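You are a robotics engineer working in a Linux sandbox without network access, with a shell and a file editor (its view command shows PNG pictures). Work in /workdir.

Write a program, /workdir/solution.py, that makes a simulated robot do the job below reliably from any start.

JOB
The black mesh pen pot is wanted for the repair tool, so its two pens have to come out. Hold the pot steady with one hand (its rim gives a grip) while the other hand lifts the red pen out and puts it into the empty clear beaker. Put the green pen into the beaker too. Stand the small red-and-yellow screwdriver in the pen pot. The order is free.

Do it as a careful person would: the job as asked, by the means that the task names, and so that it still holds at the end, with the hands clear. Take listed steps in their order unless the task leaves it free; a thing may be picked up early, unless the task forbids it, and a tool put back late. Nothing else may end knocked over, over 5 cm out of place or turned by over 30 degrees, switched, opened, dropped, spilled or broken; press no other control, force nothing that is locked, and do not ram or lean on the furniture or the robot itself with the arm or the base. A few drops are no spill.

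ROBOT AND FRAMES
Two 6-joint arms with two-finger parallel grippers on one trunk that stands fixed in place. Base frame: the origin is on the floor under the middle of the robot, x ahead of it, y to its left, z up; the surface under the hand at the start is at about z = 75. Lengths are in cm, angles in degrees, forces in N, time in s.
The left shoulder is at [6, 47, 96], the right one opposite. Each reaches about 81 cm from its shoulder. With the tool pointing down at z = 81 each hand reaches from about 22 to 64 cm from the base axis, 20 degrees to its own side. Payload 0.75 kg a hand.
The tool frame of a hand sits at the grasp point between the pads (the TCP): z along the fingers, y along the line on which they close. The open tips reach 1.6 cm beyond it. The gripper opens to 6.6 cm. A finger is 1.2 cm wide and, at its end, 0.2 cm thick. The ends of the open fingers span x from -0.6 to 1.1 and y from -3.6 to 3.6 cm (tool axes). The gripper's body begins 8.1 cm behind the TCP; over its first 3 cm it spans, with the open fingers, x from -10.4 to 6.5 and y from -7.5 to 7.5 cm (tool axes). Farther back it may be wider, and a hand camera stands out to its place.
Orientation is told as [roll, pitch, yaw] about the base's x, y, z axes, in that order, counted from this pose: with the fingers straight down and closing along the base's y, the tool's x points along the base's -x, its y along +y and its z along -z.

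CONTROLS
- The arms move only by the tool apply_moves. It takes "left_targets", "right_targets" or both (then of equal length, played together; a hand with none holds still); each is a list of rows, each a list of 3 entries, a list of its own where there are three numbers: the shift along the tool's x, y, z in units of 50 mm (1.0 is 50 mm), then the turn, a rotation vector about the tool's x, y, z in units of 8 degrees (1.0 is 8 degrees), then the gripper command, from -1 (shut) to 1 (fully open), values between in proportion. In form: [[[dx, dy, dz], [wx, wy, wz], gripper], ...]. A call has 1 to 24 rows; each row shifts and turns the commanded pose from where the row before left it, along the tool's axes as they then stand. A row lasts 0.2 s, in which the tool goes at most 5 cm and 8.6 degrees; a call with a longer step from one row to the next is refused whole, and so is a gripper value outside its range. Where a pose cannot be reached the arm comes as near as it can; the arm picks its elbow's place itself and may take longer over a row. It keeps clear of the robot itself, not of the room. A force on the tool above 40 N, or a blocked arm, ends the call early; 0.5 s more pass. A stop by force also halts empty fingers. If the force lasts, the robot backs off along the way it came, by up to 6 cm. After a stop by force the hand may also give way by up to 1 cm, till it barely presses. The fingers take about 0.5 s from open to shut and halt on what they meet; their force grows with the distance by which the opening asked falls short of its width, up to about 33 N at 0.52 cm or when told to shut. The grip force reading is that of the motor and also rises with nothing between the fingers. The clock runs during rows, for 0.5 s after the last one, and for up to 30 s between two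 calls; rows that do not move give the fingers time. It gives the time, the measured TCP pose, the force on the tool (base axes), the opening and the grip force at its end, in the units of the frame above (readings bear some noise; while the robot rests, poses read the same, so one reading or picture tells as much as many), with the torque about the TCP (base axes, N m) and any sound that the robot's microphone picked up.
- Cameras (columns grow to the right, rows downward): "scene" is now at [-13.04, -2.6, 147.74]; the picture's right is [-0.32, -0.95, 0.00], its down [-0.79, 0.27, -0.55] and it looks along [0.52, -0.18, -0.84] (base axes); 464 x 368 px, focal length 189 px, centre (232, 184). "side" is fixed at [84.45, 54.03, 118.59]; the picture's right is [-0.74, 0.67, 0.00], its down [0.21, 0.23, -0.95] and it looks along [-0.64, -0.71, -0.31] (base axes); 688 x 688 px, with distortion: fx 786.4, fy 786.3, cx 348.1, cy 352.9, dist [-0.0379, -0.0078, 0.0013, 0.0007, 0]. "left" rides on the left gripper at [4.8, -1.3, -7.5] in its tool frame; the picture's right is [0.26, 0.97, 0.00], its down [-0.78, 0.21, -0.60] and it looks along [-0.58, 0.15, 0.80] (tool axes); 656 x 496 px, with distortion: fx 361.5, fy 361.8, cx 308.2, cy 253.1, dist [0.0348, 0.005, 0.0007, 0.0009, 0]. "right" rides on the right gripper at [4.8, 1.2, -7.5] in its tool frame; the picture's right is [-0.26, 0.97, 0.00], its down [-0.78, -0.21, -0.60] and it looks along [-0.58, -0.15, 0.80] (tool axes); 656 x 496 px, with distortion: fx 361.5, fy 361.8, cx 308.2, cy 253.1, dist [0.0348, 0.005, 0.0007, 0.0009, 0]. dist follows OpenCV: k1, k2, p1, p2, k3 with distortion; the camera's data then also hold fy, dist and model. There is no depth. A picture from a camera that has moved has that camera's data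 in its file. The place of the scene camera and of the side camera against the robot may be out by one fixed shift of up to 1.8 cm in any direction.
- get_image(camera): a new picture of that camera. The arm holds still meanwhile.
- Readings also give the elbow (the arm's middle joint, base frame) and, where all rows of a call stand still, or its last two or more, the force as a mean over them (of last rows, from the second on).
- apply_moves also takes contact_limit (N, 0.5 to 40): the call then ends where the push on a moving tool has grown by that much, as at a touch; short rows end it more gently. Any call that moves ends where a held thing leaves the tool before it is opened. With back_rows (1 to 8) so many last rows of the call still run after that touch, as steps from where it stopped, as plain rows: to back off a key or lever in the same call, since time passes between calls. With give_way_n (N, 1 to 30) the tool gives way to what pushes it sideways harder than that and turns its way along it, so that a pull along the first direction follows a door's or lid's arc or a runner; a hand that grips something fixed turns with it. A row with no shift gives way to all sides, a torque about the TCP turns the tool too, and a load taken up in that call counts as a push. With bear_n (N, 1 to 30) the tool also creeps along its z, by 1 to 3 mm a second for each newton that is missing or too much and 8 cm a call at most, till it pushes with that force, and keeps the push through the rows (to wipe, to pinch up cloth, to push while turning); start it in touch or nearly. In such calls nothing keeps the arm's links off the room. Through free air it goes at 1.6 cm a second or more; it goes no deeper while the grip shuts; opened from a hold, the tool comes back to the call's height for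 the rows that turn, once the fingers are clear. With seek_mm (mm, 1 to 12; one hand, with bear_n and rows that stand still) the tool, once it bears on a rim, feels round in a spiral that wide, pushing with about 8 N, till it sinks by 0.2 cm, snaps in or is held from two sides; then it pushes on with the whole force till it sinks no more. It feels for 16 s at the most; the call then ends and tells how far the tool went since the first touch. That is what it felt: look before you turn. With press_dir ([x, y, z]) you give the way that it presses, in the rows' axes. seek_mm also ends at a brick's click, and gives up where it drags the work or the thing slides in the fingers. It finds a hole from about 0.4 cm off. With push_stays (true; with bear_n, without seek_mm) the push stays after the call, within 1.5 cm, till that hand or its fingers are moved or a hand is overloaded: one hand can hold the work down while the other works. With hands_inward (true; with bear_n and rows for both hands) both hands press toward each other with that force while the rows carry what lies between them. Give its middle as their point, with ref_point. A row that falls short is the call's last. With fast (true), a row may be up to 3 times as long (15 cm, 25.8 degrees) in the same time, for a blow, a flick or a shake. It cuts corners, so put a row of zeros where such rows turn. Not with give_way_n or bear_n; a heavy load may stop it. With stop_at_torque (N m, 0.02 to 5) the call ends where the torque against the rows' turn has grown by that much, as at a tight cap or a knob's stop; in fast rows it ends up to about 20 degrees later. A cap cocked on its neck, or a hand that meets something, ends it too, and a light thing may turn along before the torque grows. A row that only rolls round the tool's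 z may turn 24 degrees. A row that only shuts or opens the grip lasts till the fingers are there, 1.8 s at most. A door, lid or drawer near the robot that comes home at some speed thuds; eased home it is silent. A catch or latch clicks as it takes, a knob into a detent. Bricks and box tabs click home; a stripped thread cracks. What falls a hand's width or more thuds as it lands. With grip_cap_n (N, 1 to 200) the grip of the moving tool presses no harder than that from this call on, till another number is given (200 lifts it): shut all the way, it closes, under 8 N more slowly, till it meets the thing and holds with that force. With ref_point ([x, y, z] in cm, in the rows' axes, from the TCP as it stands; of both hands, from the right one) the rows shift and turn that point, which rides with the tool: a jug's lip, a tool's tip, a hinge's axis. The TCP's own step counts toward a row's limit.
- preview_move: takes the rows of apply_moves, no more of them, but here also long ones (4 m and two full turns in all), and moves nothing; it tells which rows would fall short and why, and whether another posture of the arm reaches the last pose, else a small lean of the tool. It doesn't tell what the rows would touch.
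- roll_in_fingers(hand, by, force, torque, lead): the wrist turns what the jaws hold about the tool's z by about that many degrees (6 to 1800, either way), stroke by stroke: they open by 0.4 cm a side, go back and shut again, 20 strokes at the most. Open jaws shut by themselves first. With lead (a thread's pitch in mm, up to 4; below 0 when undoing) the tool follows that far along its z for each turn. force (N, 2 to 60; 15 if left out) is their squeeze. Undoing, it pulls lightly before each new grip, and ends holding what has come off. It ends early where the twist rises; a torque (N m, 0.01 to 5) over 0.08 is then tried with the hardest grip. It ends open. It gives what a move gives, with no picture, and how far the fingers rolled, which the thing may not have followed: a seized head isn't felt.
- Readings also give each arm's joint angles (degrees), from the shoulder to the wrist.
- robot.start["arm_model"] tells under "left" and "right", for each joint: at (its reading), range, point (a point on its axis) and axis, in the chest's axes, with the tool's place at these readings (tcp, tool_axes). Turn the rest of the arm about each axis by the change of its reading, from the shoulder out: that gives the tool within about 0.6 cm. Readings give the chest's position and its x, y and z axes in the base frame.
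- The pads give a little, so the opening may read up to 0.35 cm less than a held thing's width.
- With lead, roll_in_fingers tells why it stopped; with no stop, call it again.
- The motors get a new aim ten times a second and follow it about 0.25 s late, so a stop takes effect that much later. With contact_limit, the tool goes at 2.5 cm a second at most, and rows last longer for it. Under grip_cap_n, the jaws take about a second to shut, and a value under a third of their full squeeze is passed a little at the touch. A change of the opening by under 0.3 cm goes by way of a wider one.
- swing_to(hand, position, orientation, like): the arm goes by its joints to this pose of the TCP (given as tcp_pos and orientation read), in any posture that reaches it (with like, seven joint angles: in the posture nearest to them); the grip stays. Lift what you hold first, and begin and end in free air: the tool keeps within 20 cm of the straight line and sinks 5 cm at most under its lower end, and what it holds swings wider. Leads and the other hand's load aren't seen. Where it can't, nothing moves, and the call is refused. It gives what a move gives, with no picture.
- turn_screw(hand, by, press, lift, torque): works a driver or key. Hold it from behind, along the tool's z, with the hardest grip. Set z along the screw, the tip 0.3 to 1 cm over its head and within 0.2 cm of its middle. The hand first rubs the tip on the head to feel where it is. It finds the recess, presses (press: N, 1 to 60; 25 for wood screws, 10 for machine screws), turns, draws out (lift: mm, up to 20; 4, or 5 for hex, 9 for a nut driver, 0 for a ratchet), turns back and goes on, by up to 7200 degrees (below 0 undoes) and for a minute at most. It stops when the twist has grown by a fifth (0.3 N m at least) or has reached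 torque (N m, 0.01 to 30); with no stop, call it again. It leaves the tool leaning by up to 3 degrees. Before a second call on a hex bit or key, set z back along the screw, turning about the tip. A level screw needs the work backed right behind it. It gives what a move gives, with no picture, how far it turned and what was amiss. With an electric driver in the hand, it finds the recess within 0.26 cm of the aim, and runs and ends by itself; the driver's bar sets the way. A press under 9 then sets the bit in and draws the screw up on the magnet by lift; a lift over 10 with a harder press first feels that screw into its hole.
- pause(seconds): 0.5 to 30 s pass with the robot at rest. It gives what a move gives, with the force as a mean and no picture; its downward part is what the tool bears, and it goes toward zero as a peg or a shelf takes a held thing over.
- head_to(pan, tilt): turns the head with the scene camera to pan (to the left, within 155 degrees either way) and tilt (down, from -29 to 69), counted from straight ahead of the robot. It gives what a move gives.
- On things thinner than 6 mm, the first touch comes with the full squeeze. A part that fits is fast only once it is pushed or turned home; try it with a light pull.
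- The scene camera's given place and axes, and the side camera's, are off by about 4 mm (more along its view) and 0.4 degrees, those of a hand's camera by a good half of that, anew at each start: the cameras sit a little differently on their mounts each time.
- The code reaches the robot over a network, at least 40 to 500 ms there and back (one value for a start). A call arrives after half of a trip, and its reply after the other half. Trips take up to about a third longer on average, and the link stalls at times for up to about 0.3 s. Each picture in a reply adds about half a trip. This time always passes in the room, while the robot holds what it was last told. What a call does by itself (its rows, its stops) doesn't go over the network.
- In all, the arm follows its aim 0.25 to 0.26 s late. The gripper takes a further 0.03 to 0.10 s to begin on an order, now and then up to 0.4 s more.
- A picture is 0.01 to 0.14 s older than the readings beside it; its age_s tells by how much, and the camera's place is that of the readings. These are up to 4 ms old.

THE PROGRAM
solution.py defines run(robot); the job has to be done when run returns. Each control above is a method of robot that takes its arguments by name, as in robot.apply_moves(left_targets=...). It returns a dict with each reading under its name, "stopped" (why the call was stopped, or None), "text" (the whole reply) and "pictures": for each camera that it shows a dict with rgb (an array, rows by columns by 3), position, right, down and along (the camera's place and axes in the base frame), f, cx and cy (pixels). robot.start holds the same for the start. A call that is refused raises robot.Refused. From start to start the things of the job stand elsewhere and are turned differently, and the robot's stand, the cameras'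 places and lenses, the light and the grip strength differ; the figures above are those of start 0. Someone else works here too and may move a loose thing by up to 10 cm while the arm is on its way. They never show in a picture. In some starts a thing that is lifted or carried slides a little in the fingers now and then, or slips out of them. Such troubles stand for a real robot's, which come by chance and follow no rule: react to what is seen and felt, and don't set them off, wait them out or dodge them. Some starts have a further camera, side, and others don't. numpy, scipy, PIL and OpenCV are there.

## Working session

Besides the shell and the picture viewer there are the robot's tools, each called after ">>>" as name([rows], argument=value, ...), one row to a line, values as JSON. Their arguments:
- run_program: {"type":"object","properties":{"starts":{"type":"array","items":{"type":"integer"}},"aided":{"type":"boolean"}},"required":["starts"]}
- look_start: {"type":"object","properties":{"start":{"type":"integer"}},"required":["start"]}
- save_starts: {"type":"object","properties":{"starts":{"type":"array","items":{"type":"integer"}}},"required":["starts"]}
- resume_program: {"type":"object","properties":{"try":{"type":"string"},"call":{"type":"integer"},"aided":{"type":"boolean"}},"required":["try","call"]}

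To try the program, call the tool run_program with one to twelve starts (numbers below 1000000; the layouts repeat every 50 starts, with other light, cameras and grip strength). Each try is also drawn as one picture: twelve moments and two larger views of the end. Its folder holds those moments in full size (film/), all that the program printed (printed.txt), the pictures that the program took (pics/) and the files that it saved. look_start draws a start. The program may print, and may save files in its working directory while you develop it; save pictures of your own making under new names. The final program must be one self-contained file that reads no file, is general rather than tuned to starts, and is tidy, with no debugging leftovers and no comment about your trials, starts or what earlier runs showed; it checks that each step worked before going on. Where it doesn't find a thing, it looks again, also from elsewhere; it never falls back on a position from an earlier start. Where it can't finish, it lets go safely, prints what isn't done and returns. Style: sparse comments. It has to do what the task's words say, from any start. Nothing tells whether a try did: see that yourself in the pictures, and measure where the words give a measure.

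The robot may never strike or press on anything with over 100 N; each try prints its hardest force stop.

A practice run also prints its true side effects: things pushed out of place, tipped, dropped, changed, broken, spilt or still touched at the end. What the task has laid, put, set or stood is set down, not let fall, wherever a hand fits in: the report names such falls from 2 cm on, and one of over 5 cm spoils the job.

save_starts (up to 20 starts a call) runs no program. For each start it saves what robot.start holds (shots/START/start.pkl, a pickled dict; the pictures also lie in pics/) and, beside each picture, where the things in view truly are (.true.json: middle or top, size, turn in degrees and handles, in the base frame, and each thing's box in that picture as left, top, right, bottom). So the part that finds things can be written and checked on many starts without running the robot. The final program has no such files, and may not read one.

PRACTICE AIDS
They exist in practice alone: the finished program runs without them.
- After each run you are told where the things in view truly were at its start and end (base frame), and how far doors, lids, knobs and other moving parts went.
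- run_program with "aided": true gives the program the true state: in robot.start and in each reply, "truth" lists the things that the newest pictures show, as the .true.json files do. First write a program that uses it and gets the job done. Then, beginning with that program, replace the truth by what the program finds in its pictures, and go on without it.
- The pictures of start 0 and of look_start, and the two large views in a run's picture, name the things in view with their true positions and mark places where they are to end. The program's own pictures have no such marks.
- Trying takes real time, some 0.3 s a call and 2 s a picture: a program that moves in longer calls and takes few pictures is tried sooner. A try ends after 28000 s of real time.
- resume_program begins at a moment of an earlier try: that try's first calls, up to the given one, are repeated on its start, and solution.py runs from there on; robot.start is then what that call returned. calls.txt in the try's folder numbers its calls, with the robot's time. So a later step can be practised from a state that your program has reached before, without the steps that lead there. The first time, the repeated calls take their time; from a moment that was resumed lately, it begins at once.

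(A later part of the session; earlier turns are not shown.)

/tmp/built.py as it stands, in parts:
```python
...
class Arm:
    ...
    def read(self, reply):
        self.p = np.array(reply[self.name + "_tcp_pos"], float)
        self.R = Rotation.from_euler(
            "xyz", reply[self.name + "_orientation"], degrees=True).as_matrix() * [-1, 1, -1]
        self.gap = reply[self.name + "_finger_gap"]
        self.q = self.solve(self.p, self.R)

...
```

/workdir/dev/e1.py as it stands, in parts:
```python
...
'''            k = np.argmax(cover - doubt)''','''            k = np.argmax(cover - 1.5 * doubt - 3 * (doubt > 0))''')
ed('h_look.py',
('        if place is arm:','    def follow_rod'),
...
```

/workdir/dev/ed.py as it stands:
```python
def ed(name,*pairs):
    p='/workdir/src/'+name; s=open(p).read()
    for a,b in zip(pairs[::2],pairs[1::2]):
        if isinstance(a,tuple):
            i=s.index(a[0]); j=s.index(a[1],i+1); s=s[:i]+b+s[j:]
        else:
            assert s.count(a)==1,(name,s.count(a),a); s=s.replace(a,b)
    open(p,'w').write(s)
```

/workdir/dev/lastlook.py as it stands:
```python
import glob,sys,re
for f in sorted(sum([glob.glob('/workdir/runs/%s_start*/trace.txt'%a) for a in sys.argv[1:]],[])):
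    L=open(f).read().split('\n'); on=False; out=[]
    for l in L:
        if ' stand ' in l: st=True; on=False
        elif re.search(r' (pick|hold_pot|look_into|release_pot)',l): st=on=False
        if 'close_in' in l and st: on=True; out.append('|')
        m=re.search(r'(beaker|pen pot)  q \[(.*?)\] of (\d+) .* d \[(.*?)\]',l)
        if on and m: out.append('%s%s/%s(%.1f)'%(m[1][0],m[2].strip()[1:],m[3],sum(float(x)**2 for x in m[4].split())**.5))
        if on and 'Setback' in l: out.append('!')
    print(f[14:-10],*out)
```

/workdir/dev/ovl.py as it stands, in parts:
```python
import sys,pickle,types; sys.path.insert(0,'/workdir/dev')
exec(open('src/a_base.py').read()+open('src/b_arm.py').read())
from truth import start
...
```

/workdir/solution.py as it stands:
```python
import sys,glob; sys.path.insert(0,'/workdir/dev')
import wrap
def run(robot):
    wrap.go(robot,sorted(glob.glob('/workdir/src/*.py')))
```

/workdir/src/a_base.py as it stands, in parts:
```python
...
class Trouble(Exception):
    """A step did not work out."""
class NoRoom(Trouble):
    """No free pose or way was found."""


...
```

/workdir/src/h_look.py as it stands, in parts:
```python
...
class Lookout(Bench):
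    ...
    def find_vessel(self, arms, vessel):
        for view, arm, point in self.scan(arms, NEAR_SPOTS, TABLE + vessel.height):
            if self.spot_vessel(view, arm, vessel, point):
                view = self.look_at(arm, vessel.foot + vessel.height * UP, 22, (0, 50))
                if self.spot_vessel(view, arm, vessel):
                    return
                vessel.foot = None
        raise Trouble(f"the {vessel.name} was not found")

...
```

>>> run_program(starts=[31,79,80,71,77,56], aided=true)

```text
start 31: the program ran to its end; ended at 431 s after 198 calls; force stops 0; side effects: none; picture: runs/030_start31/film.png
truly, at the start (base frame, cm): pen pot middle [27.4, -12.8, 79.9], turned 160.0 degrees; pen middle [27.0, -11.8, 81.4], turned 160.0 degrees; beaker top [25.3, 21.5, 75.4], turned -156.0 degrees; pen middle [26.4, -13.5, 81.4], turned 157.0 degrees; red screwdriver middle [53.1, -7.2, 75.7], turned -151.0 degrees; pen pot top [27.4, -12.8, 75.4], turned 160.0 degrees; thumb stick middle [42.6, 3.0, 78.2], turned to -0.0 degrees (shut 0.0, open 20.0); ribbon cable middle [45.4, 0.7, 77.7], turned to 0.1 degrees (shut 0.0, open 50.0); thumb stick middle [48.7, 6.1, 78.3], turned to -0.0 degrees (shut 0.0, open 20.0); ribbon loop middle [47.1, -0.3, 78.1], turned to -0.0 degrees (shut 0.0, open 50.0); worn battery pack middle [41.8, 0.6, 75.3], turned -34.0 degrees; opened gamepad middle [46.6, 3.3, 76.6], turned -90.0 degrees; flex contact pad middle [49.6, -2.7, 78.3], turned to 1.5 degrees (shut 0.0, open 50.0); flex tail middle [52.3, 2.6, 78.4], turned to -0.0 degrees (shut 0.0, open 50.0); lab beaker middle [25.5, 21.6, 79.7], turned -156.0 degrees; key board middle [50.6, 0.9, 77.2], turned -90.0 degrees
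truly, at the end (base frame, cm): pen pot middle [27.5, -12.6, 79.9], turned 161.0 degrees; pen middle [24.7, 21.1, 81.6], turned -128.0 degrees; beaker top [25.3, 21.5, 75.4], turned -156.0 degrees; pen middle [25.0, 20.0, 82.1], turned -126.0 degrees; red screwdriver middle [26.8, -12.0, 80.2], turned 126.0 degrees; pen pot top [27.5, -12.6, 75.4], turned 161.0 degrees; lab beaker middle [25.5, 21.6, 79.7], turned -156.0 degrees; swivel cap middle [25.3, -9.9, 85.6], turned to -2.3 degrees (shut 0.0, open 360.0); cordless soldering iron middle [42.8, 46.7, 76.2], turned -90.0 degrees; green circuit board middle [49.2, 41.0, 75.6], turned -90.0 degrees; red circuit board middle [41.5, -52.0, 75.3], turned -90.0 degrees; soldering tray middle [46.5, 46.0, 75.7], turned -90.0 degrees; test key middle [58.7, -42.4, 76.8], slid to -0.0 (shut 0.0, open 0.2); tweezer leg middle [42.8, -16.1, 75.5], turned to -0.0 degrees (shut 0.0, open 4.0); pair of tweezers middle [43.2, -14.9, 75.5], turned -134.0 degrees; battery tester middle [61.2, -40.0, 75.9], turned -90.0 degrees
truly, parts that move: thumb stick turns from 0 (shut) to 20 (open) degrees: -0 at the start, -0 to -0 on the way, -0 at the end; ribbon cable turns from 0 (shut) to 50 (open) degrees: 0.1 at the start, 0.1 to 0.1 on the way, 0.1 at the end; thumb stick turns from 0 (shut) to 20 (open) degrees: -0 at the start, -0 to -0 on the way, -0 at the end; ribbon loop turns from 0 (shut) to 50 (open) degrees: -0 at the start, -0 to -0 on the way, -0 at the end; flex contact pad turns from 0 (shut) to 50 (open) degrees: 1.5 at the start, 1.5 to 1.5 on the way, 1.5 at the end; flex tail turns from 0 (shut) to 50 (open) degrees: -0 at the start, -0 to -0 on the way, -0 at the end; test key slides from 0 (shut) to 2 (open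) mm: -0 at the start, -0 to -0 on the way, -0 at the end; tweezer leg turns from 0 (shut) to 4 (open) degrees: -0 at the start, -0 to -0 on the way, -0 at the end
135 Setback: the right arm stopped: stopped in row 7 (right hand): the held thing left the tool; the commanded pos
136 Setback: the screwdriver is not in the fingers.
198 Done: both pens are in the beaker and the screwdriver stands in the pen pot.

start 79: the program ran to its end; ended at 302 s after 147 calls; force stops 0; side effects: none; picture: runs/030_start79/film.png
truly, at the start (base frame, cm): pen pot middle [25.5, -6.2, 79.9], turned -7.0 degrees; pen middle [26.1, -7.1, 81.4], turned -6.0 degrees; beaker top [38.2, -5.4, 75.4], turned 85.0 degrees; pen middle [26.3, -5.3, 81.4], turned -10.0 degrees; red screwdriver middle [58.1, -17.2, 75.7], turned -151.0 degrees; pen pot top [25.5, -6.2, 75.4], turned -7.0 degrees; lab beaker middle [38.2, -5.6, 79.7], turned 85.0 degrees; thumb stick middle [47.6, -7.0, 78.2], turned to -0.0 degrees (shut 0.0, open 20.0); thumb stick middle [53.7, -3.9, 78.3], turned to -0.0 degrees (shut 0.0, open 20.0); ribbon cable middle [50.4, -9.3, 77.7], turned to 0.1 degrees (shut 0.0, open 50.0); opened gamepad middle [51.6, -6.6, 76.6], turned -90.0 degrees; worn battery pack middle [46.8, -9.4, 75.3], turned -34.0 degrees; ribbon loop middle [52.1, -10.3, 78.1], turned to -0.0 degrees (shut 0.0, open 50.0); flex tail middle [57.3, -7.4, 78.4], turned to -0.0 degrees (shut 0.0, open 50.0); flex contact pad middle [54.6, -12.6, 78.3], turned to 1.5 degrees (shut 0.0, open 50.0); key board middle [55.6, -9.1, 77.2], turned -90.0 degrees
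truly, at the end (base frame, cm): pen pot middle [26.3, -5.9, 79.9], turned 3.0 degrees; pen middle [39.8, -4.3, 82.2], turned 53.0 degrees; beaker top [38.2, -5.4, 75.4], turned 85.0 degrees; pen middle [39.0, -6.0, 81.5], turned -18.0 degrees; red screwdriver middle [25.9, -6.6, 79.9], turned 99.0 degrees; pen pot top [26.3, -5.9, 75.4], turned 3.0 degrees; cordless soldering iron middle [47.8, 36.7, 76.2], turned -90.0 degrees; pair of tweezers middle [48.2, -24.9, 75.5], turned -134.0 degrees; tweezer leg middle [47.8, -26.1, 75.5], turned to -0.0 degrees (shut 0.0, open 4.0); soldering tray middle [51.5, 36.0, 75.7], turned -90.0 degrees; green circuit board middle [54.2, 31.0, 75.6], turned -90.0 degrees; inner frame middle [54.3, -24.3, 75.7], turned -123.0 degrees; swivel cap middle [25.4, -3.3, 84.7], turned to 2.2 degrees (shut 0.0, open 360.0); flex contact pad middle [54.6, -12.6, 78.3], turned to 1.5 degrees (shut 0.0, open 50.0); lab beaker middle [38.2, -5.6, 79.7], turned 85.0 degrees; ribbon loop middle [52.1, -10.3, 78.1], turned to -0.0 degrees (shut 0.0, open 50.0)
truly, parts that move: thumb stick turns from 0 (shut) to 20 (open) degrees: -0 at the start, -0 to -0 on the way, -0 at the end; thumb stick turns from 0 (shut) to 20 (open) degrees: -0 at the start, -0 to -0 on the way, -0 at the end; ribbon cable turns from 0 (shut) to 50 (open) degrees: 0.1 at the start, 0.1 to 0.1 on the way, 0.1 at the end; ribbon loop turns from 0 (shut) to 50 (open) degrees: -0 at the start, -0 to -0 on the way, -0 at the end; flex tail turns from 0 (shut) to 50 (open) degrees: -0 at the start, -0 to -0 on the way, -0 at the end; flex contact pad turns from 0 (shut) to 50 (open) degrees: 1.5 at the start, 1.5 to 1.5 on the way, 1.5 at the end; tweezer leg turns from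 0 (shut) to 4 (open) degrees: -0 at the start, -0 to -0 on the way, -0 at the end; swivel cap turns from 0 (shut) to 360 (open) degrees: -0 at the start, -0 to 2.2 on the way, 2.2 at the end
147 Done: both pens are in the beaker and the screwdriver stands in the pen pot.

start 80: the program ran to its end; ended at 315 s after 153 calls; force stops 0; side effects: none; picture: runs/030_start80/film.png
truly, at the start (base frame, cm): pen pot middle [26.4, -4.4, 79.9], turned -124.0 degrees; pen middle [25.3, -4.6, 81.4], turned -123.0 degrees; beaker top [26.3, 7.4, 75.4], turned -53.0 degrees; pen middle [26.8, -5.5, 81.4], turned -127.0 degrees; red screwdriver middle [53.1, -17.2, 75.7], turned -151.0 degrees; pen pot top [26.4, -4.4, 75.4], turned -124.0 degrees; lab beaker middle [26.2, 7.5, 79.7], turned -53.0 degrees; thumb stick middle [42.6, -7.0, 78.2], turned to -0.0 degrees (shut 0.0, open 20.0); thumb stick middle [48.7, -3.9, 78.3], turned to -0.0 degrees (shut 0.0, open 20.0); pair of tweezers middle [43.2, -24.9, 75.5], turned -134.0 degrees; ribbon cable middle [45.4, -9.3, 77.7], turned to 0.1 degrees (shut 0.0, open 50.0); ribbon loop middle [47.1, -10.3, 78.1], turned to -0.0 degrees (shut 0.0, open 50.0); tweezer leg middle [42.8, -26.1, 75.5], turned to -0.0 degrees (shut 0.0, open 4.0); opened gamepad middle [46.6, -6.7, 76.6], turned -90.0 degrees; worn battery pack middle [41.8, -9.4, 75.3], turned -34.0 degrees; flex contact pad middle [49.6, -12.7, 78.3], turned to 1.5 degrees (shut 0.0, open 50.0)
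truly, at the end (base frame, cm): pen pot middle [26.4, -4.0, 79.9], turned -119.0 degrees; pen middle [24.3, 7.4, 82.1], turned -162.0 degrees; beaker top [26.3, 7.4, 75.4], turned -53.0 degrees; pen middle [25.0, 6.3, 82.2], turned -171.0 degrees; red screwdriver middle [26.6, -3.3, 80.2], turned 132.0 degrees; pen pot top [26.4, -4.0, 75.4], turned -119.0 degrees; cordless soldering iron middle [42.8, 36.7, 76.2], turned -90.0 degrees; tweezer leg middle [42.8, -26.1, 75.5], turned to -0.0 degrees (shut 0.0, open 4.0); pair of tweezers middle [43.2, -24.9, 75.5], turned -134.0 degrees; soldering tray middle [46.5, 36.0, 75.7], turned -90.0 degrees; green circuit board middle [49.2, 31.0, 75.6], turned -90.0 degrees; inner frame middle [49.3, -24.3, 75.7], turned -123.0 degrees; flex contact pad middle [49.6, -12.7, 78.3], turned to 1.5 degrees (shut 0.0, open 50.0); solder reel middle [57.9, 42.2, 76.2], turned -130.0 degrees; blue circuit board middle [58.5, 34.0, 75.3], turned -90.0 degrees; ribbon loop middle [47.1, -10.3, 78.1], turned to -0.0 degrees (shut 0.0, open 50.0)
truly, parts that move: thumb stick turns from 0 (shut) to 20 (open) degrees: -0 at the start, -0 to -0 on the way, -0 at the end; thumb stick turns from 0 (shut) to 20 (open) degrees: -0 at the start, -0 to -0 on the way, -0 at the end; ribbon cable turns from 0 (shut) to 50 (open) degrees: 0.1 at the start, 0.1 to 0.1 on the way, 0.1 at the end; ribbon loop turns from 0 (shut) to 50 (open) degrees: -0 at the start, -0 to -0 on the way, -0 at the end; tweezer leg turns from 0 (shut) to 4 (open) degrees: -0 at the start, -0 to -0 on the way, -0 at the end; flex contact pad turns from 0 (shut) to 50 (open) degrees: 1.5 at the start, 1.5 to 1.5 on the way, 1.5 at the end; flex tail turns from 0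 (shut) to 50 (open) degrees: -0 at the start, -0 to -0 on the way, -0 at the end; swivel cap turns from 0 (shut) to 360 (open) degrees: -0 at the start, -0 to 1.9 on the way, 1.9 at the end
153 Done: both pens are in the beaker and the screwdriver stands in the pen pot.

start 71: the program ran to its end; ended at 305 s after 146 calls; force stops 0; side effects: none; picture: runs/030_start71/film.png
truly, at the start (base frame, cm): pen pot middle [31.9, 2.6, 79.9], turned -60.0 degrees; pen middle [31.5, 1.5, 81.4], turned -59.0 degrees; beaker top [26.4, 22.9, 75.4], turned 27.0 degrees; pen middle [33.1, 2.5, 81.4], turned -63.0 degrees; red screwdriver middle [53.1, -12.2, 75.7], turned -151.0 degrees; pen pot top [31.9, 2.6, 75.4], turned -60.0 degrees; thumb stick middle [42.6, -2.0, 78.2], turned to -0.0 degrees (shut 0.0, open 20.0); ribbon cable middle [45.4, -4.3, 77.7], turned to 0.1 degrees (shut 0.0, open 50.0); ribbon loop middle [47.1, -5.3, 78.1], turned to -0.0 degrees (shut 0.0, open 50.0); lab beaker middle [26.2, 22.8, 79.7], turned 27.0 degrees; worn battery pack middle [41.8, -4.4, 75.3], turned -34.0 degrees; flex contact pad middle [49.6, -7.6, 78.3], turned to 1.5 degrees (shut 0.0, open 50.0); thumb stick middle [48.7, 1.1, 78.3], turned to -0.0 degrees (shut 0.0, open 20.0); opened gamepad middle [46.6, -1.6, 76.6], turned -90.0 degrees; key board middle [50.6, -4.1, 77.2], turned -90.0 degrees; flex tail middle [52.3, -2.4, 78.4], turned to -0.0 degrees (shut 0.0, open 50.0)
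truly, at the end (base frame, cm): pen pot middle [31.8, 2.4, 79.9], turned -62.0 degrees; pen middle [25.6, 22.4, 81.4], turned -152.0 degrees; beaker top [26.4, 22.9, 75.4], turned 27.0 degrees; pen middle [25.6, 21.1, 82.0], turned -167.0 degrees; red screwdriver middle [32.5, 2.2, 79.9], turned 125.0 degrees; pen pot top [31.8, 2.4, 75.4], turned -62.0 degrees; lab beaker middle [26.2, 22.8, 79.7], turned 27.0 degrees; cordless soldering iron middle [42.8, 41.7, 76.2], turned -90.0 degrees; soldering tray middle [46.5, 41.0, 75.7], turned -90.0 degrees; green circuit board middle [49.2, 36.0, 75.6], turned -90.0 degrees; tweezer leg middle [42.8, -21.1, 75.5], turned to -0.0 degrees (shut 0.0, open 4.0); pair of tweezers middle [43.2, -19.9, 75.5], turned -134.0 degrees; swivel cap middle [30.6, 4.9, 84.8], turned to 0.3 degrees (shut 0.0, open 360.0); inner frame middle [49.3, -19.3, 75.7], turned -123.0 degrees; blue circuit board middle [58.5, 39.0, 75.3], turned -90.0 degrees; test key middle [58.7, -47.4, 76.8], slid to -0.0 (shut 0.0, open 0.2)
truly, parts that move: thumb stick turns from 0 (shut) to 20 (open) degrees: -0 at the start, -0 to -0 on the way, -0 at the end; ribbon cable turns from 0 (shut) to 50 (open) degrees: 0.1 at the start, 0.1 to 0.1 on the way, 0.1 at the end; ribbon loop turns from 0 (shut) to 50 (open) degrees: -0 at the start, -0 to -0 on the way, -0 at the end; flex contact pad turns from 0 (shut) to 50 (open) degrees: 1.5 at the start, 1.5 to 1.5 on the way, 1.5 at the end; thumb stick turns from 0 (shut) to 20 (open) degrees: -0 at the start, -0 to -0 on the way, -0 at the end; flex tail turns from 0 (shut) to 50 (open) degrees: -0 at the start, -0 to -0 on the way, -0 at the end; iron's power key slides from 0 (shut) to 2 (open) mm: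 -0 at the start, -0 to -0 on the way, -0 at the end; tweezer leg turns from 0 (shut) to 4 (open) degrees: -0 at the start, -0 to -0 on the way, -0 at the end
146 Done: both pens are in the beaker and the screwdriver stands in the pen pot.

start 77: the program ran to its end; ended at 478 s after 193 calls; force stops 0; side effects: none; picture: runs/030_start77/film.png
truly, at the start (base frame, cm): pen pot middle [31.4, -13.5, 79.9], turned 102.0 degrees; pen middle [32.1, -12.6, 81.4], turned 102.0 degrees; beaker top [31.2, 17.2, 75.4], turned -23.0 degrees; pen middle [30.3, -13.0, 81.4], turned 99.0 degrees; red screwdriver middle [53.1, -17.2, 75.7], turned -151.0 degrees; pen pot top [31.4, -13.5, 75.4], turned 102.0 degrees; lab beaker middle [31.0, 17.3, 79.7], turned -23.0 degrees; tweezer leg middle [42.8, -26.1, 75.5], turned to -0.0 degrees (shut 0.0, open 4.0); pair of tweezers middle [43.2, -24.9, 75.5], turned -134.0 degrees; inner frame middle [49.3, -24.3, 75.7], turned -123.0 degrees; swivel cap middle [47.9, -20.1, 75.8], turned to -0.0 degrees (shut 0.0, open 360.0); flex contact pad middle [49.6, -12.6, 78.3], turned to 1.5 degrees (shut 0.0, open 50.0); ribbon loop middle [47.1, -10.3, 78.1], turned to -0.0 degrees (shut 0.0, open 50.0); thumb stick middle [42.6, -7.0, 78.2], turned to -0.0 degrees (shut 0.0, open 20.0); ribbon cable middle [45.4, -9.3, 77.7], turned to 0.1 degrees (shut 0.0, open 50.0); small button middle [57.2, -22.3, 75.3], turned -90.0 degrees
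truly, at the end (base frame, cm): pen pot middle [31.0, -13.5, 79.9], turned 103.0 degrees; pen middle [31.6, 16.5, 81.6], turned -41.0 degrees; pen middle [33.0, 17.3, 82.0], turned 4.0 degrees; red screwdriver middle [32.0, -13.9, 80.2], turned -58.0 degrees; pen pot top [31.0, -13.5, 75.4], turned 103.0 degrees; swivel cap middle [33.4, -16.0, 85.6], turned to -1.5 degrees (shut 0.0, open 360.0); cordless soldering iron middle [42.8, 36.7, 76.2], turned -90.0 degrees; soldering tray middle [46.5, 36.0, 75.7], turned -90.0 degrees; tweezer leg middle [42.8, -26.1, 75.5], turned to -0.0 degrees (shut 0.0, open 4.0); pair of tweezers middle [43.2, -24.9, 75.5], turned -134.0 degrees; lab beaker middle [31.0, 17.3, 79.7], turned -23.0 degrees; green circuit board middle [49.2, 31.0, 75.6], turned -90.0 degrees; inner frame middle [49.3, -24.3, 75.7], turned -123.0 degrees; kitchen scale tare button middle [42.4, 56.5, 76.9], slid to -0.0 (shut 0.0, open 0.2); solder reel middle [57.9, 42.2, 76.2], turned -130.0 degrees; flex contact pad middle [49.6, -12.6, 78.3], turned to 1.5 degrees (shut 0.0, open 50.0)
truly, parts that move: tweezer leg turns from 0 (shut) to 4 (open) degrees: -0 at the start, -0 to -0 on the way, -0 at the end; swivel cap turns from 0 (shut) to 360 (open) degrees: -0 at the start, -1.5 to 0.2 on the way, -1.5 at the end; flex contact pad turns from 0 (shut) to 50 (open) degrees: 1.5 at the start, 1.5 to 1.5 on the way, 1.5 at the end; ribbon loop turns from 0 (shut) to 50 (open) degrees: -0 at the start, -0 to -0 on the way, -0 at the end; thumb stick turns from 0 (shut) to 20 (open) degrees: -0 at the start, -0 to -0 on the way, -0 at the end; ribbon cable turns from 0 (shut) to 50 (open) degrees: 0.1 at the start, 0.1 to 0.1 on the way, 0.1 at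 the end; thumb stick turns from 0 (shut) to 20 (open) degrees: -0 at the start, -0 to -0 on the way, -0 at the end; thumb stick turns from 0 (shut) to 20 (open) degrees: -0 at the start, -0 to -0 on the way, -0 at the end
52 Setback: the left arm stopped: stopped in row 9 (left hand): the held thing left the tool; the commanded pose 
53 Setback: the red pen is not in the fingers.
74 Setback: something is in the way of the left hand.
193 Done: both pens are in the beaker and the screwdriver stands in the pen pot.

start 56: the program ran to its end; ended at 366 s after 167 calls; force stops 0; side effects: none; picture: runs/030_start56/film.png
truly, at the start (base frame, cm): pen pot middle [27.6, -15.7, 79.9], turned 72.0 degrees; pen middle [28.6, -15.3, 81.4], turned 72.0 degrees; beaker top [25.1, 6.0, 75.4], turned 100.0 degrees; pen middle [26.9, -14.7, 81.4], turned 68.0 degrees; red screwdriver middle [53.1, -12.2, 75.7], turned -151.0 degrees; pen pot top [27.6, -15.7, 75.4], turned 72.0 degrees; lab beaker middle [25.1, 5.8, 79.7], turned 100.0 degrees; thumb stick middle [42.6, -2.0, 78.2], turned to -0.0 degrees (shut 0.0, open 20.0); ribbon cable middle [45.4, -4.3, 77.7], turned to 0.1 degrees (shut 0.0, open 50.0); worn battery pack middle [41.8, -4.4, 75.3], turned -34.0 degrees; ribbon loop middle [47.1, -5.3, 78.1], turned to -0.0 degrees (shut 0.0, open 50.0); thumb stick middle [48.7, 1.1, 78.3], turned to -0.0 degrees (shut 0.0, open 20.0); opened gamepad middle [46.6, -1.6, 76.6], turned -90.0 degrees; flex contact pad middle [49.6, -7.6, 78.3], turned to 1.5 degrees (shut 0.0, open 50.0); flex tail middle [52.3, -2.4, 78.4], turned to -0.0 degrees (shut 0.0, open 50.0); key board middle [50.6, -4.1, 77.2], turned -90.0 degrees
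truly, at the end (base frame, cm): pen pot middle [27.1, -15.5, 79.9], turned 76.0 degrees; pen middle [26.1, 5.8, 81.5], turned -25.0 degrees; beaker top [25.1, 6.0, 75.4], turned 100.0 degrees; pen middle [24.3, 7.0, 81.7], turned 72.0 degrees; red screwdriver middle [26.5, -15.8, 80.2], turned 161.0 degrees; pen pot top [27.1, -15.5, 75.4], turned 76.0 degrees; iron's power key middle [42.8, 41.6, 77.2], slid to -0.0 (shut 0.0, open 0.2); swivel cap middle [23.9, -14.9, 85.4], turned to -0.9 degrees (shut 0.0, open 360.0); cordless soldering iron middle [42.8, 41.7, 76.2], turned -90.0 degrees; soldering tray middle [46.5, 41.0, 75.7], turned -90.0 degrees; green circuit board middle [49.2, 36.0, 75.6], turned -90.0 degrees; tweezer leg middle [42.8, -21.1, 75.5], turned to -0.0 degrees (shut 0.0, open 4.0); pair of tweezers middle [43.2, -19.9, 75.5], turned -134.0 degrees; inner frame middle [49.3, -19.3, 75.7], turned -123.0 degrees; blue circuit board middle [58.5, 39.0, 75.3], turned -90.0 degrees; test key middle [58.7, -47.4, 76.8], slid to -0.0 (shut 0.0, open 0.2)
truly, parts that move: thumb stick turns from 0 (shut) to 20 (open) degrees: -0 at the start, -0 to -0 on the way, -0 at the end; ribbon cable turns from 0 (shut) to 50 (open) degrees: 0.1 at the start, 0.1 to 0.1 on the way, 0.1 at the end; ribbon loop turns from 0 (shut) to 50 (open) degrees: -0 at the start, -0 to -0 on the way, -0 at the end; thumb stick turns from 0 (shut) to 20 (open) degrees: -0 at the start, -0 to -0 on the way, -0 at the end; flex contact pad turns from 0 (shut) to 50 (open) degrees: 1.5 at the start, 1.5 to 1.5 on the way, 1.5 at the end; flex tail turns from 0 (shut) to 50 (open) degrees: -0 at the start, -0 to -0 on the way, -0 at the end; tweezer leg turns from 0 (shut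) to 4 (open) degrees: -0 at the start, -0 to -0 on the way, -0 at the end; iron's power key slides from 0 (shut) to 2 (open) mm: -0 at the start, -0 to -0 on the way, -0 at the end
43 Setback: something is in the way of the left hand.
167 Done: both pens are in the beaker and the screwdriver stands in the pen pot.
```

```bash
cd /workdir/dev; python lastlook.py 030; cd ..; for f in runs/02[0-9]_start*/trace.txt runs/03*_start*/trace.txt; do if grep -q "left the tool" $f; then echo "== ${f:5:-10}"; grep -E "grip |heave|glide|left the tool|pick |stand " $f | grep -v PRINT | grep -B3 -m1 "left the tool" | cut -c1-75 | sed 's/  */ /g' | tr '\n' ';'; echo; fi; done
```

```text
030_start31 | b.6/42(0.1) b.76/63(0.3) | b.77/56(0.1) b.8/50(0.0) b.72/84(0.4) | p.92/65(0.2) p.62/38(0.6)
030_start56 | b.6/44(0.3) b.66/59(0.2) b.84/70(0.2) | b.62/44(0.1) b.69/52(0.1) b.8/90(0.9) | p.83/65(0.5) p.87/65(0.3) p.56/33(0.4)
030_start71 | b.12/26(1.0) b.69/96(0.7) | b.18/41(1.2) b.66/90(0.4) | p./0(0.0) p.78/62(0.2)
030_start77 | b.14/18(0.1) b.84/57(0.1) | b.72/96(0.1) b.72/75(0.0) | p.93/55(1.0) p.94/56(0.2) p.64/46(0.2)
030_start79 | b.38/29(0.1) b.88/54(0.2) | b.63/42(0.1) b.78/66(0.2) | p.9/60(0.4) p.89/52(0.2) p.55/32(0.9)
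030_start80 | b.67/40(0.1) b.72/43(0.2) b.8/93(0.6) | b.14/5(0.3) b.58/67(0.6) | p.66/39(0.2) p.96/50(0.3) p.66/42(1.1)
== 021_start22
201 heave right 2.2 [ 54.92 -13.81 79.04] gap 1.12;202 glide right [ 54.42 -14.12 84.06] err [-0.15 -0.11 -0.18] F [17.;202 stand right;204 [call 204 apply_moves stopped in row 12 (right hand): the held thing ;
== 023_start1
56 glide left [29.02 6.91 91.06] err [-0.24 0.18 -0.46] F [-0.7, -1;57 glide left [30.41 8.24 99.48] err [-0. 0.07 0.05] F [1.4, -3.;58 stand left;60 [call 60 apply_moves stopped in row 13 (left hand): the held thing lef;
== 023_start38
107 grip left 0 gap 0.8 32.7;108 glide left [25.1 1.98 90.25] err [-0.01 0.08 -0.2 ] F [1.3, -0;109 stand left;111 [call 111 apply_moves stopped in row 14 (left hand): the held thing l;
== 024_start17
155 heave right 2.2 [ 50.48 -19.32 79.07] gap 1.11;156 glide right [ 49.93 -19.76 84.21] err [-0.32 -0.07 -0.24] F [9.0;156 stand right;158 [call 158 apply_moves stopped in row 12 (right hand): the held thing ;
== 024_start25
99 glide left [ 27.8 -10.65 86.09] err [ 0.05 -0.16 0.22] F [-2.0,;100 grip left 0 gap 0.72 33.1;101 glide left [ 28.4 -10.06 89.85] err [-0.36 0.03 -0.38] F [4.4,;102 [call 102 apply_moves stopped in row 10 (left hand): the held thing l;
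== 025_start14
120 heave right -0.14 [ 54.3 -18.88 77.16] gap 2.2;121 heave right -0.11 [ 54.28 -18.88 77.05] gap 2.2;122 grip right 0 gap 1.08 32.8;123 [call 123 apply_moves stopped in row 13 (right hand): the held thing ;
== 030_start31
132 heave right -0.13 [48.93 -9.28 77.04] gap 2.21;133 grip right 0 gap 1.09 33.2;134 heave right 2.2 [49.43 -8.86 79.11] gap 1.09;135 [call 135 apply_moves stopped in row 7 (right hand): the held thing l;
== 030_start77
49 glide left [30.52 -9.91 87.11] err [ 0.09 -0.04 0.07] F [-8.3, 17;50 grip left 0 gap 0.75 33.2;51 glide left [30.19 -9.12 90.73] err [-0.09 0.34 -0.2 ] F [7.1, -13;52 [call 52 apply_moves stopped in row 9 (left hand): the held thing left;
```

```bash
cd /workdir/dev; python - <<'E'
from ed import ed
ed('a_base.py','"""No free pose or way was found."""','"""No free pose, way or view was found."""')
ed('h_look.py','raise Trouble(f"the {vessel.name} was not found")','raise NoRoom(f"the {vessel.name} was not found")')
E
cat > build.py <<'E'
import glob
s='\n\n'.join(open(f).read() for f in sorted(glob.glob('/workdir/src/*.py')))
open('/workdir/solution.py','w').write(s); compile(s,'solution.py','exec'); print(len(s.split('\n')),'lines')
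E
cd ..; awk 'length>100 {print FILENAME":"FNR": "$0}' src/*.py; python -m pyflakes --version 2>/dev/null; python - <<'E'
import re,glob,collections
s='\n\n'.join(open(f).read() for f in sorted(glob.glob('/workdir/src/*.py')))
import ast
t=ast.parse(s); c=collections.Counter(re.findall(r'[A-Za-z_]\w*',s))
for n in ast.walk(t):
    nm=getattr(n,'name',None) if isinstance(n,(ast.FunctionDef,ast.ClassDef)) else n.id if isinstance(n,ast.Name) and isinstance(n.ctx,ast.Store) else n.attr if isinstance(n,ast.Attribute) and isinstance(n.ctx,ast.Store) else n.arg if isinstance(n,ast.arg) else None
    if nm and c[nm]==1: print('unused',nm)
loads={n.attr for n in ast.walk(t) if isinstance(n,ast.Attribute) and isinstance(n.ctx,ast.Load)}
print({n.attr for n in ast.walk(t) if isinstance(n,ast.Attribute) and isinstance(n.ctx,ast.Store)}-loads)
for f in ast.walk(t):
    if isinstance(f,ast.FunctionDef):
        st={n.id for n in ast.walk(f) if isinstance(n,ast.Name) and isinstance(n.ctx,ast.Store)}|{a.arg for a in f.args.args}; ld={n.id for n in ast.walk(f) if isinstance(n,ast.Name) and isinstance(n.ctx,ast.Load)}
        if st-ld-{'_'}: print(f.name,st-ld-{'_'})
E
grep -n "view\.q\|\.rgb" src/*.py
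```

```text
src/d_view.py:163:         return np.mean(sample(light, uv - width * normal) - sample(light, uv + width * normal), axis=-1)
src/f_rod.py:61:         slope = sample(view.slopes(0.5)[DARK], uv + np.linspace(-width, width, 9)[:, None, None] * across)
src/f_rod.py:80:         line = x[..., None, :3] + np.linspace(0.5, 0.85 * self.length, 24)[:, None] * axis[..., None, :]
src/f_rod.py:120:         return self.fit(view, np.hstack([foot, head]) + np.tile(vessel.foot, 2), belief, tilt, others)
src/f_rod.py:126:         rows, columns = np.nonzero((tint - cv2.blur(tint, (61, 61)) > 0.5 * TINT[channel]) * view.free)
src/f_rod.py:142:         """Its pose in the tool frame, slid or swung from that of `like`, and the pixels that tell so."""
src/f_rod.py:162:         """For how many pixels of their length the bands stand out from both sides rather than not."""
src/g_plan.py:79:             free = np.minimum(free, outside(aside, above) if close else outside(aside - 1, above - 2))
src/g_plan.py:99:             via = arm.q + share * (goal - arm.q) + scatter * RNG.normal(size=(count, 6)) / EFFORT ** 0.5
src/g_plan.py:174:                 + 3 * barrier(-abs(pivot), -105 * DEG, -45 * DEG) + np.interp(pivot / DEG, *BLINDNESS)
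src/g_plan.py:219:             plans.cost += barrier(finger_room(plans.p + plans.entry, plans.R, PEN_GAP, top), 0.3, 1.5)
src/g_plan.py:220:             passing = norm(np.cross(other.at(other.length) - ends, unit(plans.entry)[:, None]), axis=2)
src/g_plan.py:225:                 plans.cost += weight * penalty(finger_room(way, plans.R, PEN_GAP, top).min(0), -1, 0.2)
src/g_plan.py:231:         plans.cost += (plans.pivot < 0) * penalty(self.room(arm, plans.q[:, 0], LOOK_GAP, True, alone), 0, 1)
src/g_plan.py:259:         plans.cost += 2 * barrier(finger_room(plans.p, plans.R, rod.free_gap, vessel.spheres()), 0, 1)
src/g_plan.py:281:             costs = options.cost + 4 * barrier(np.reshape(clear, (len(radii), len(sizes))), 0.7, 2.7)
src/h_look.py:50:             picture = self.look_at(arm, [29, y * np.sign(arm.shoulder[1]), TABLE], 38, (0, 30)).picture
src/i_job.py:194:             if not self.spot_vessel(view, arm, vessel) and vessel.missing(view, arm.tilt, least_shown):
unused __getitem__
unused signs
{'signs'}
eye_cost {'self'}
back_out {'self'}
check_load {'self'}
src/d_view.py:30:        self.rgb, self.cache = rgb, {}
src/d_view.py:165:    light = np.clip(cv2.GaussianBlur(view.rgb.max(-1), (0, 0), 1.2) / 25 - 1.3, 0, 1)
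```

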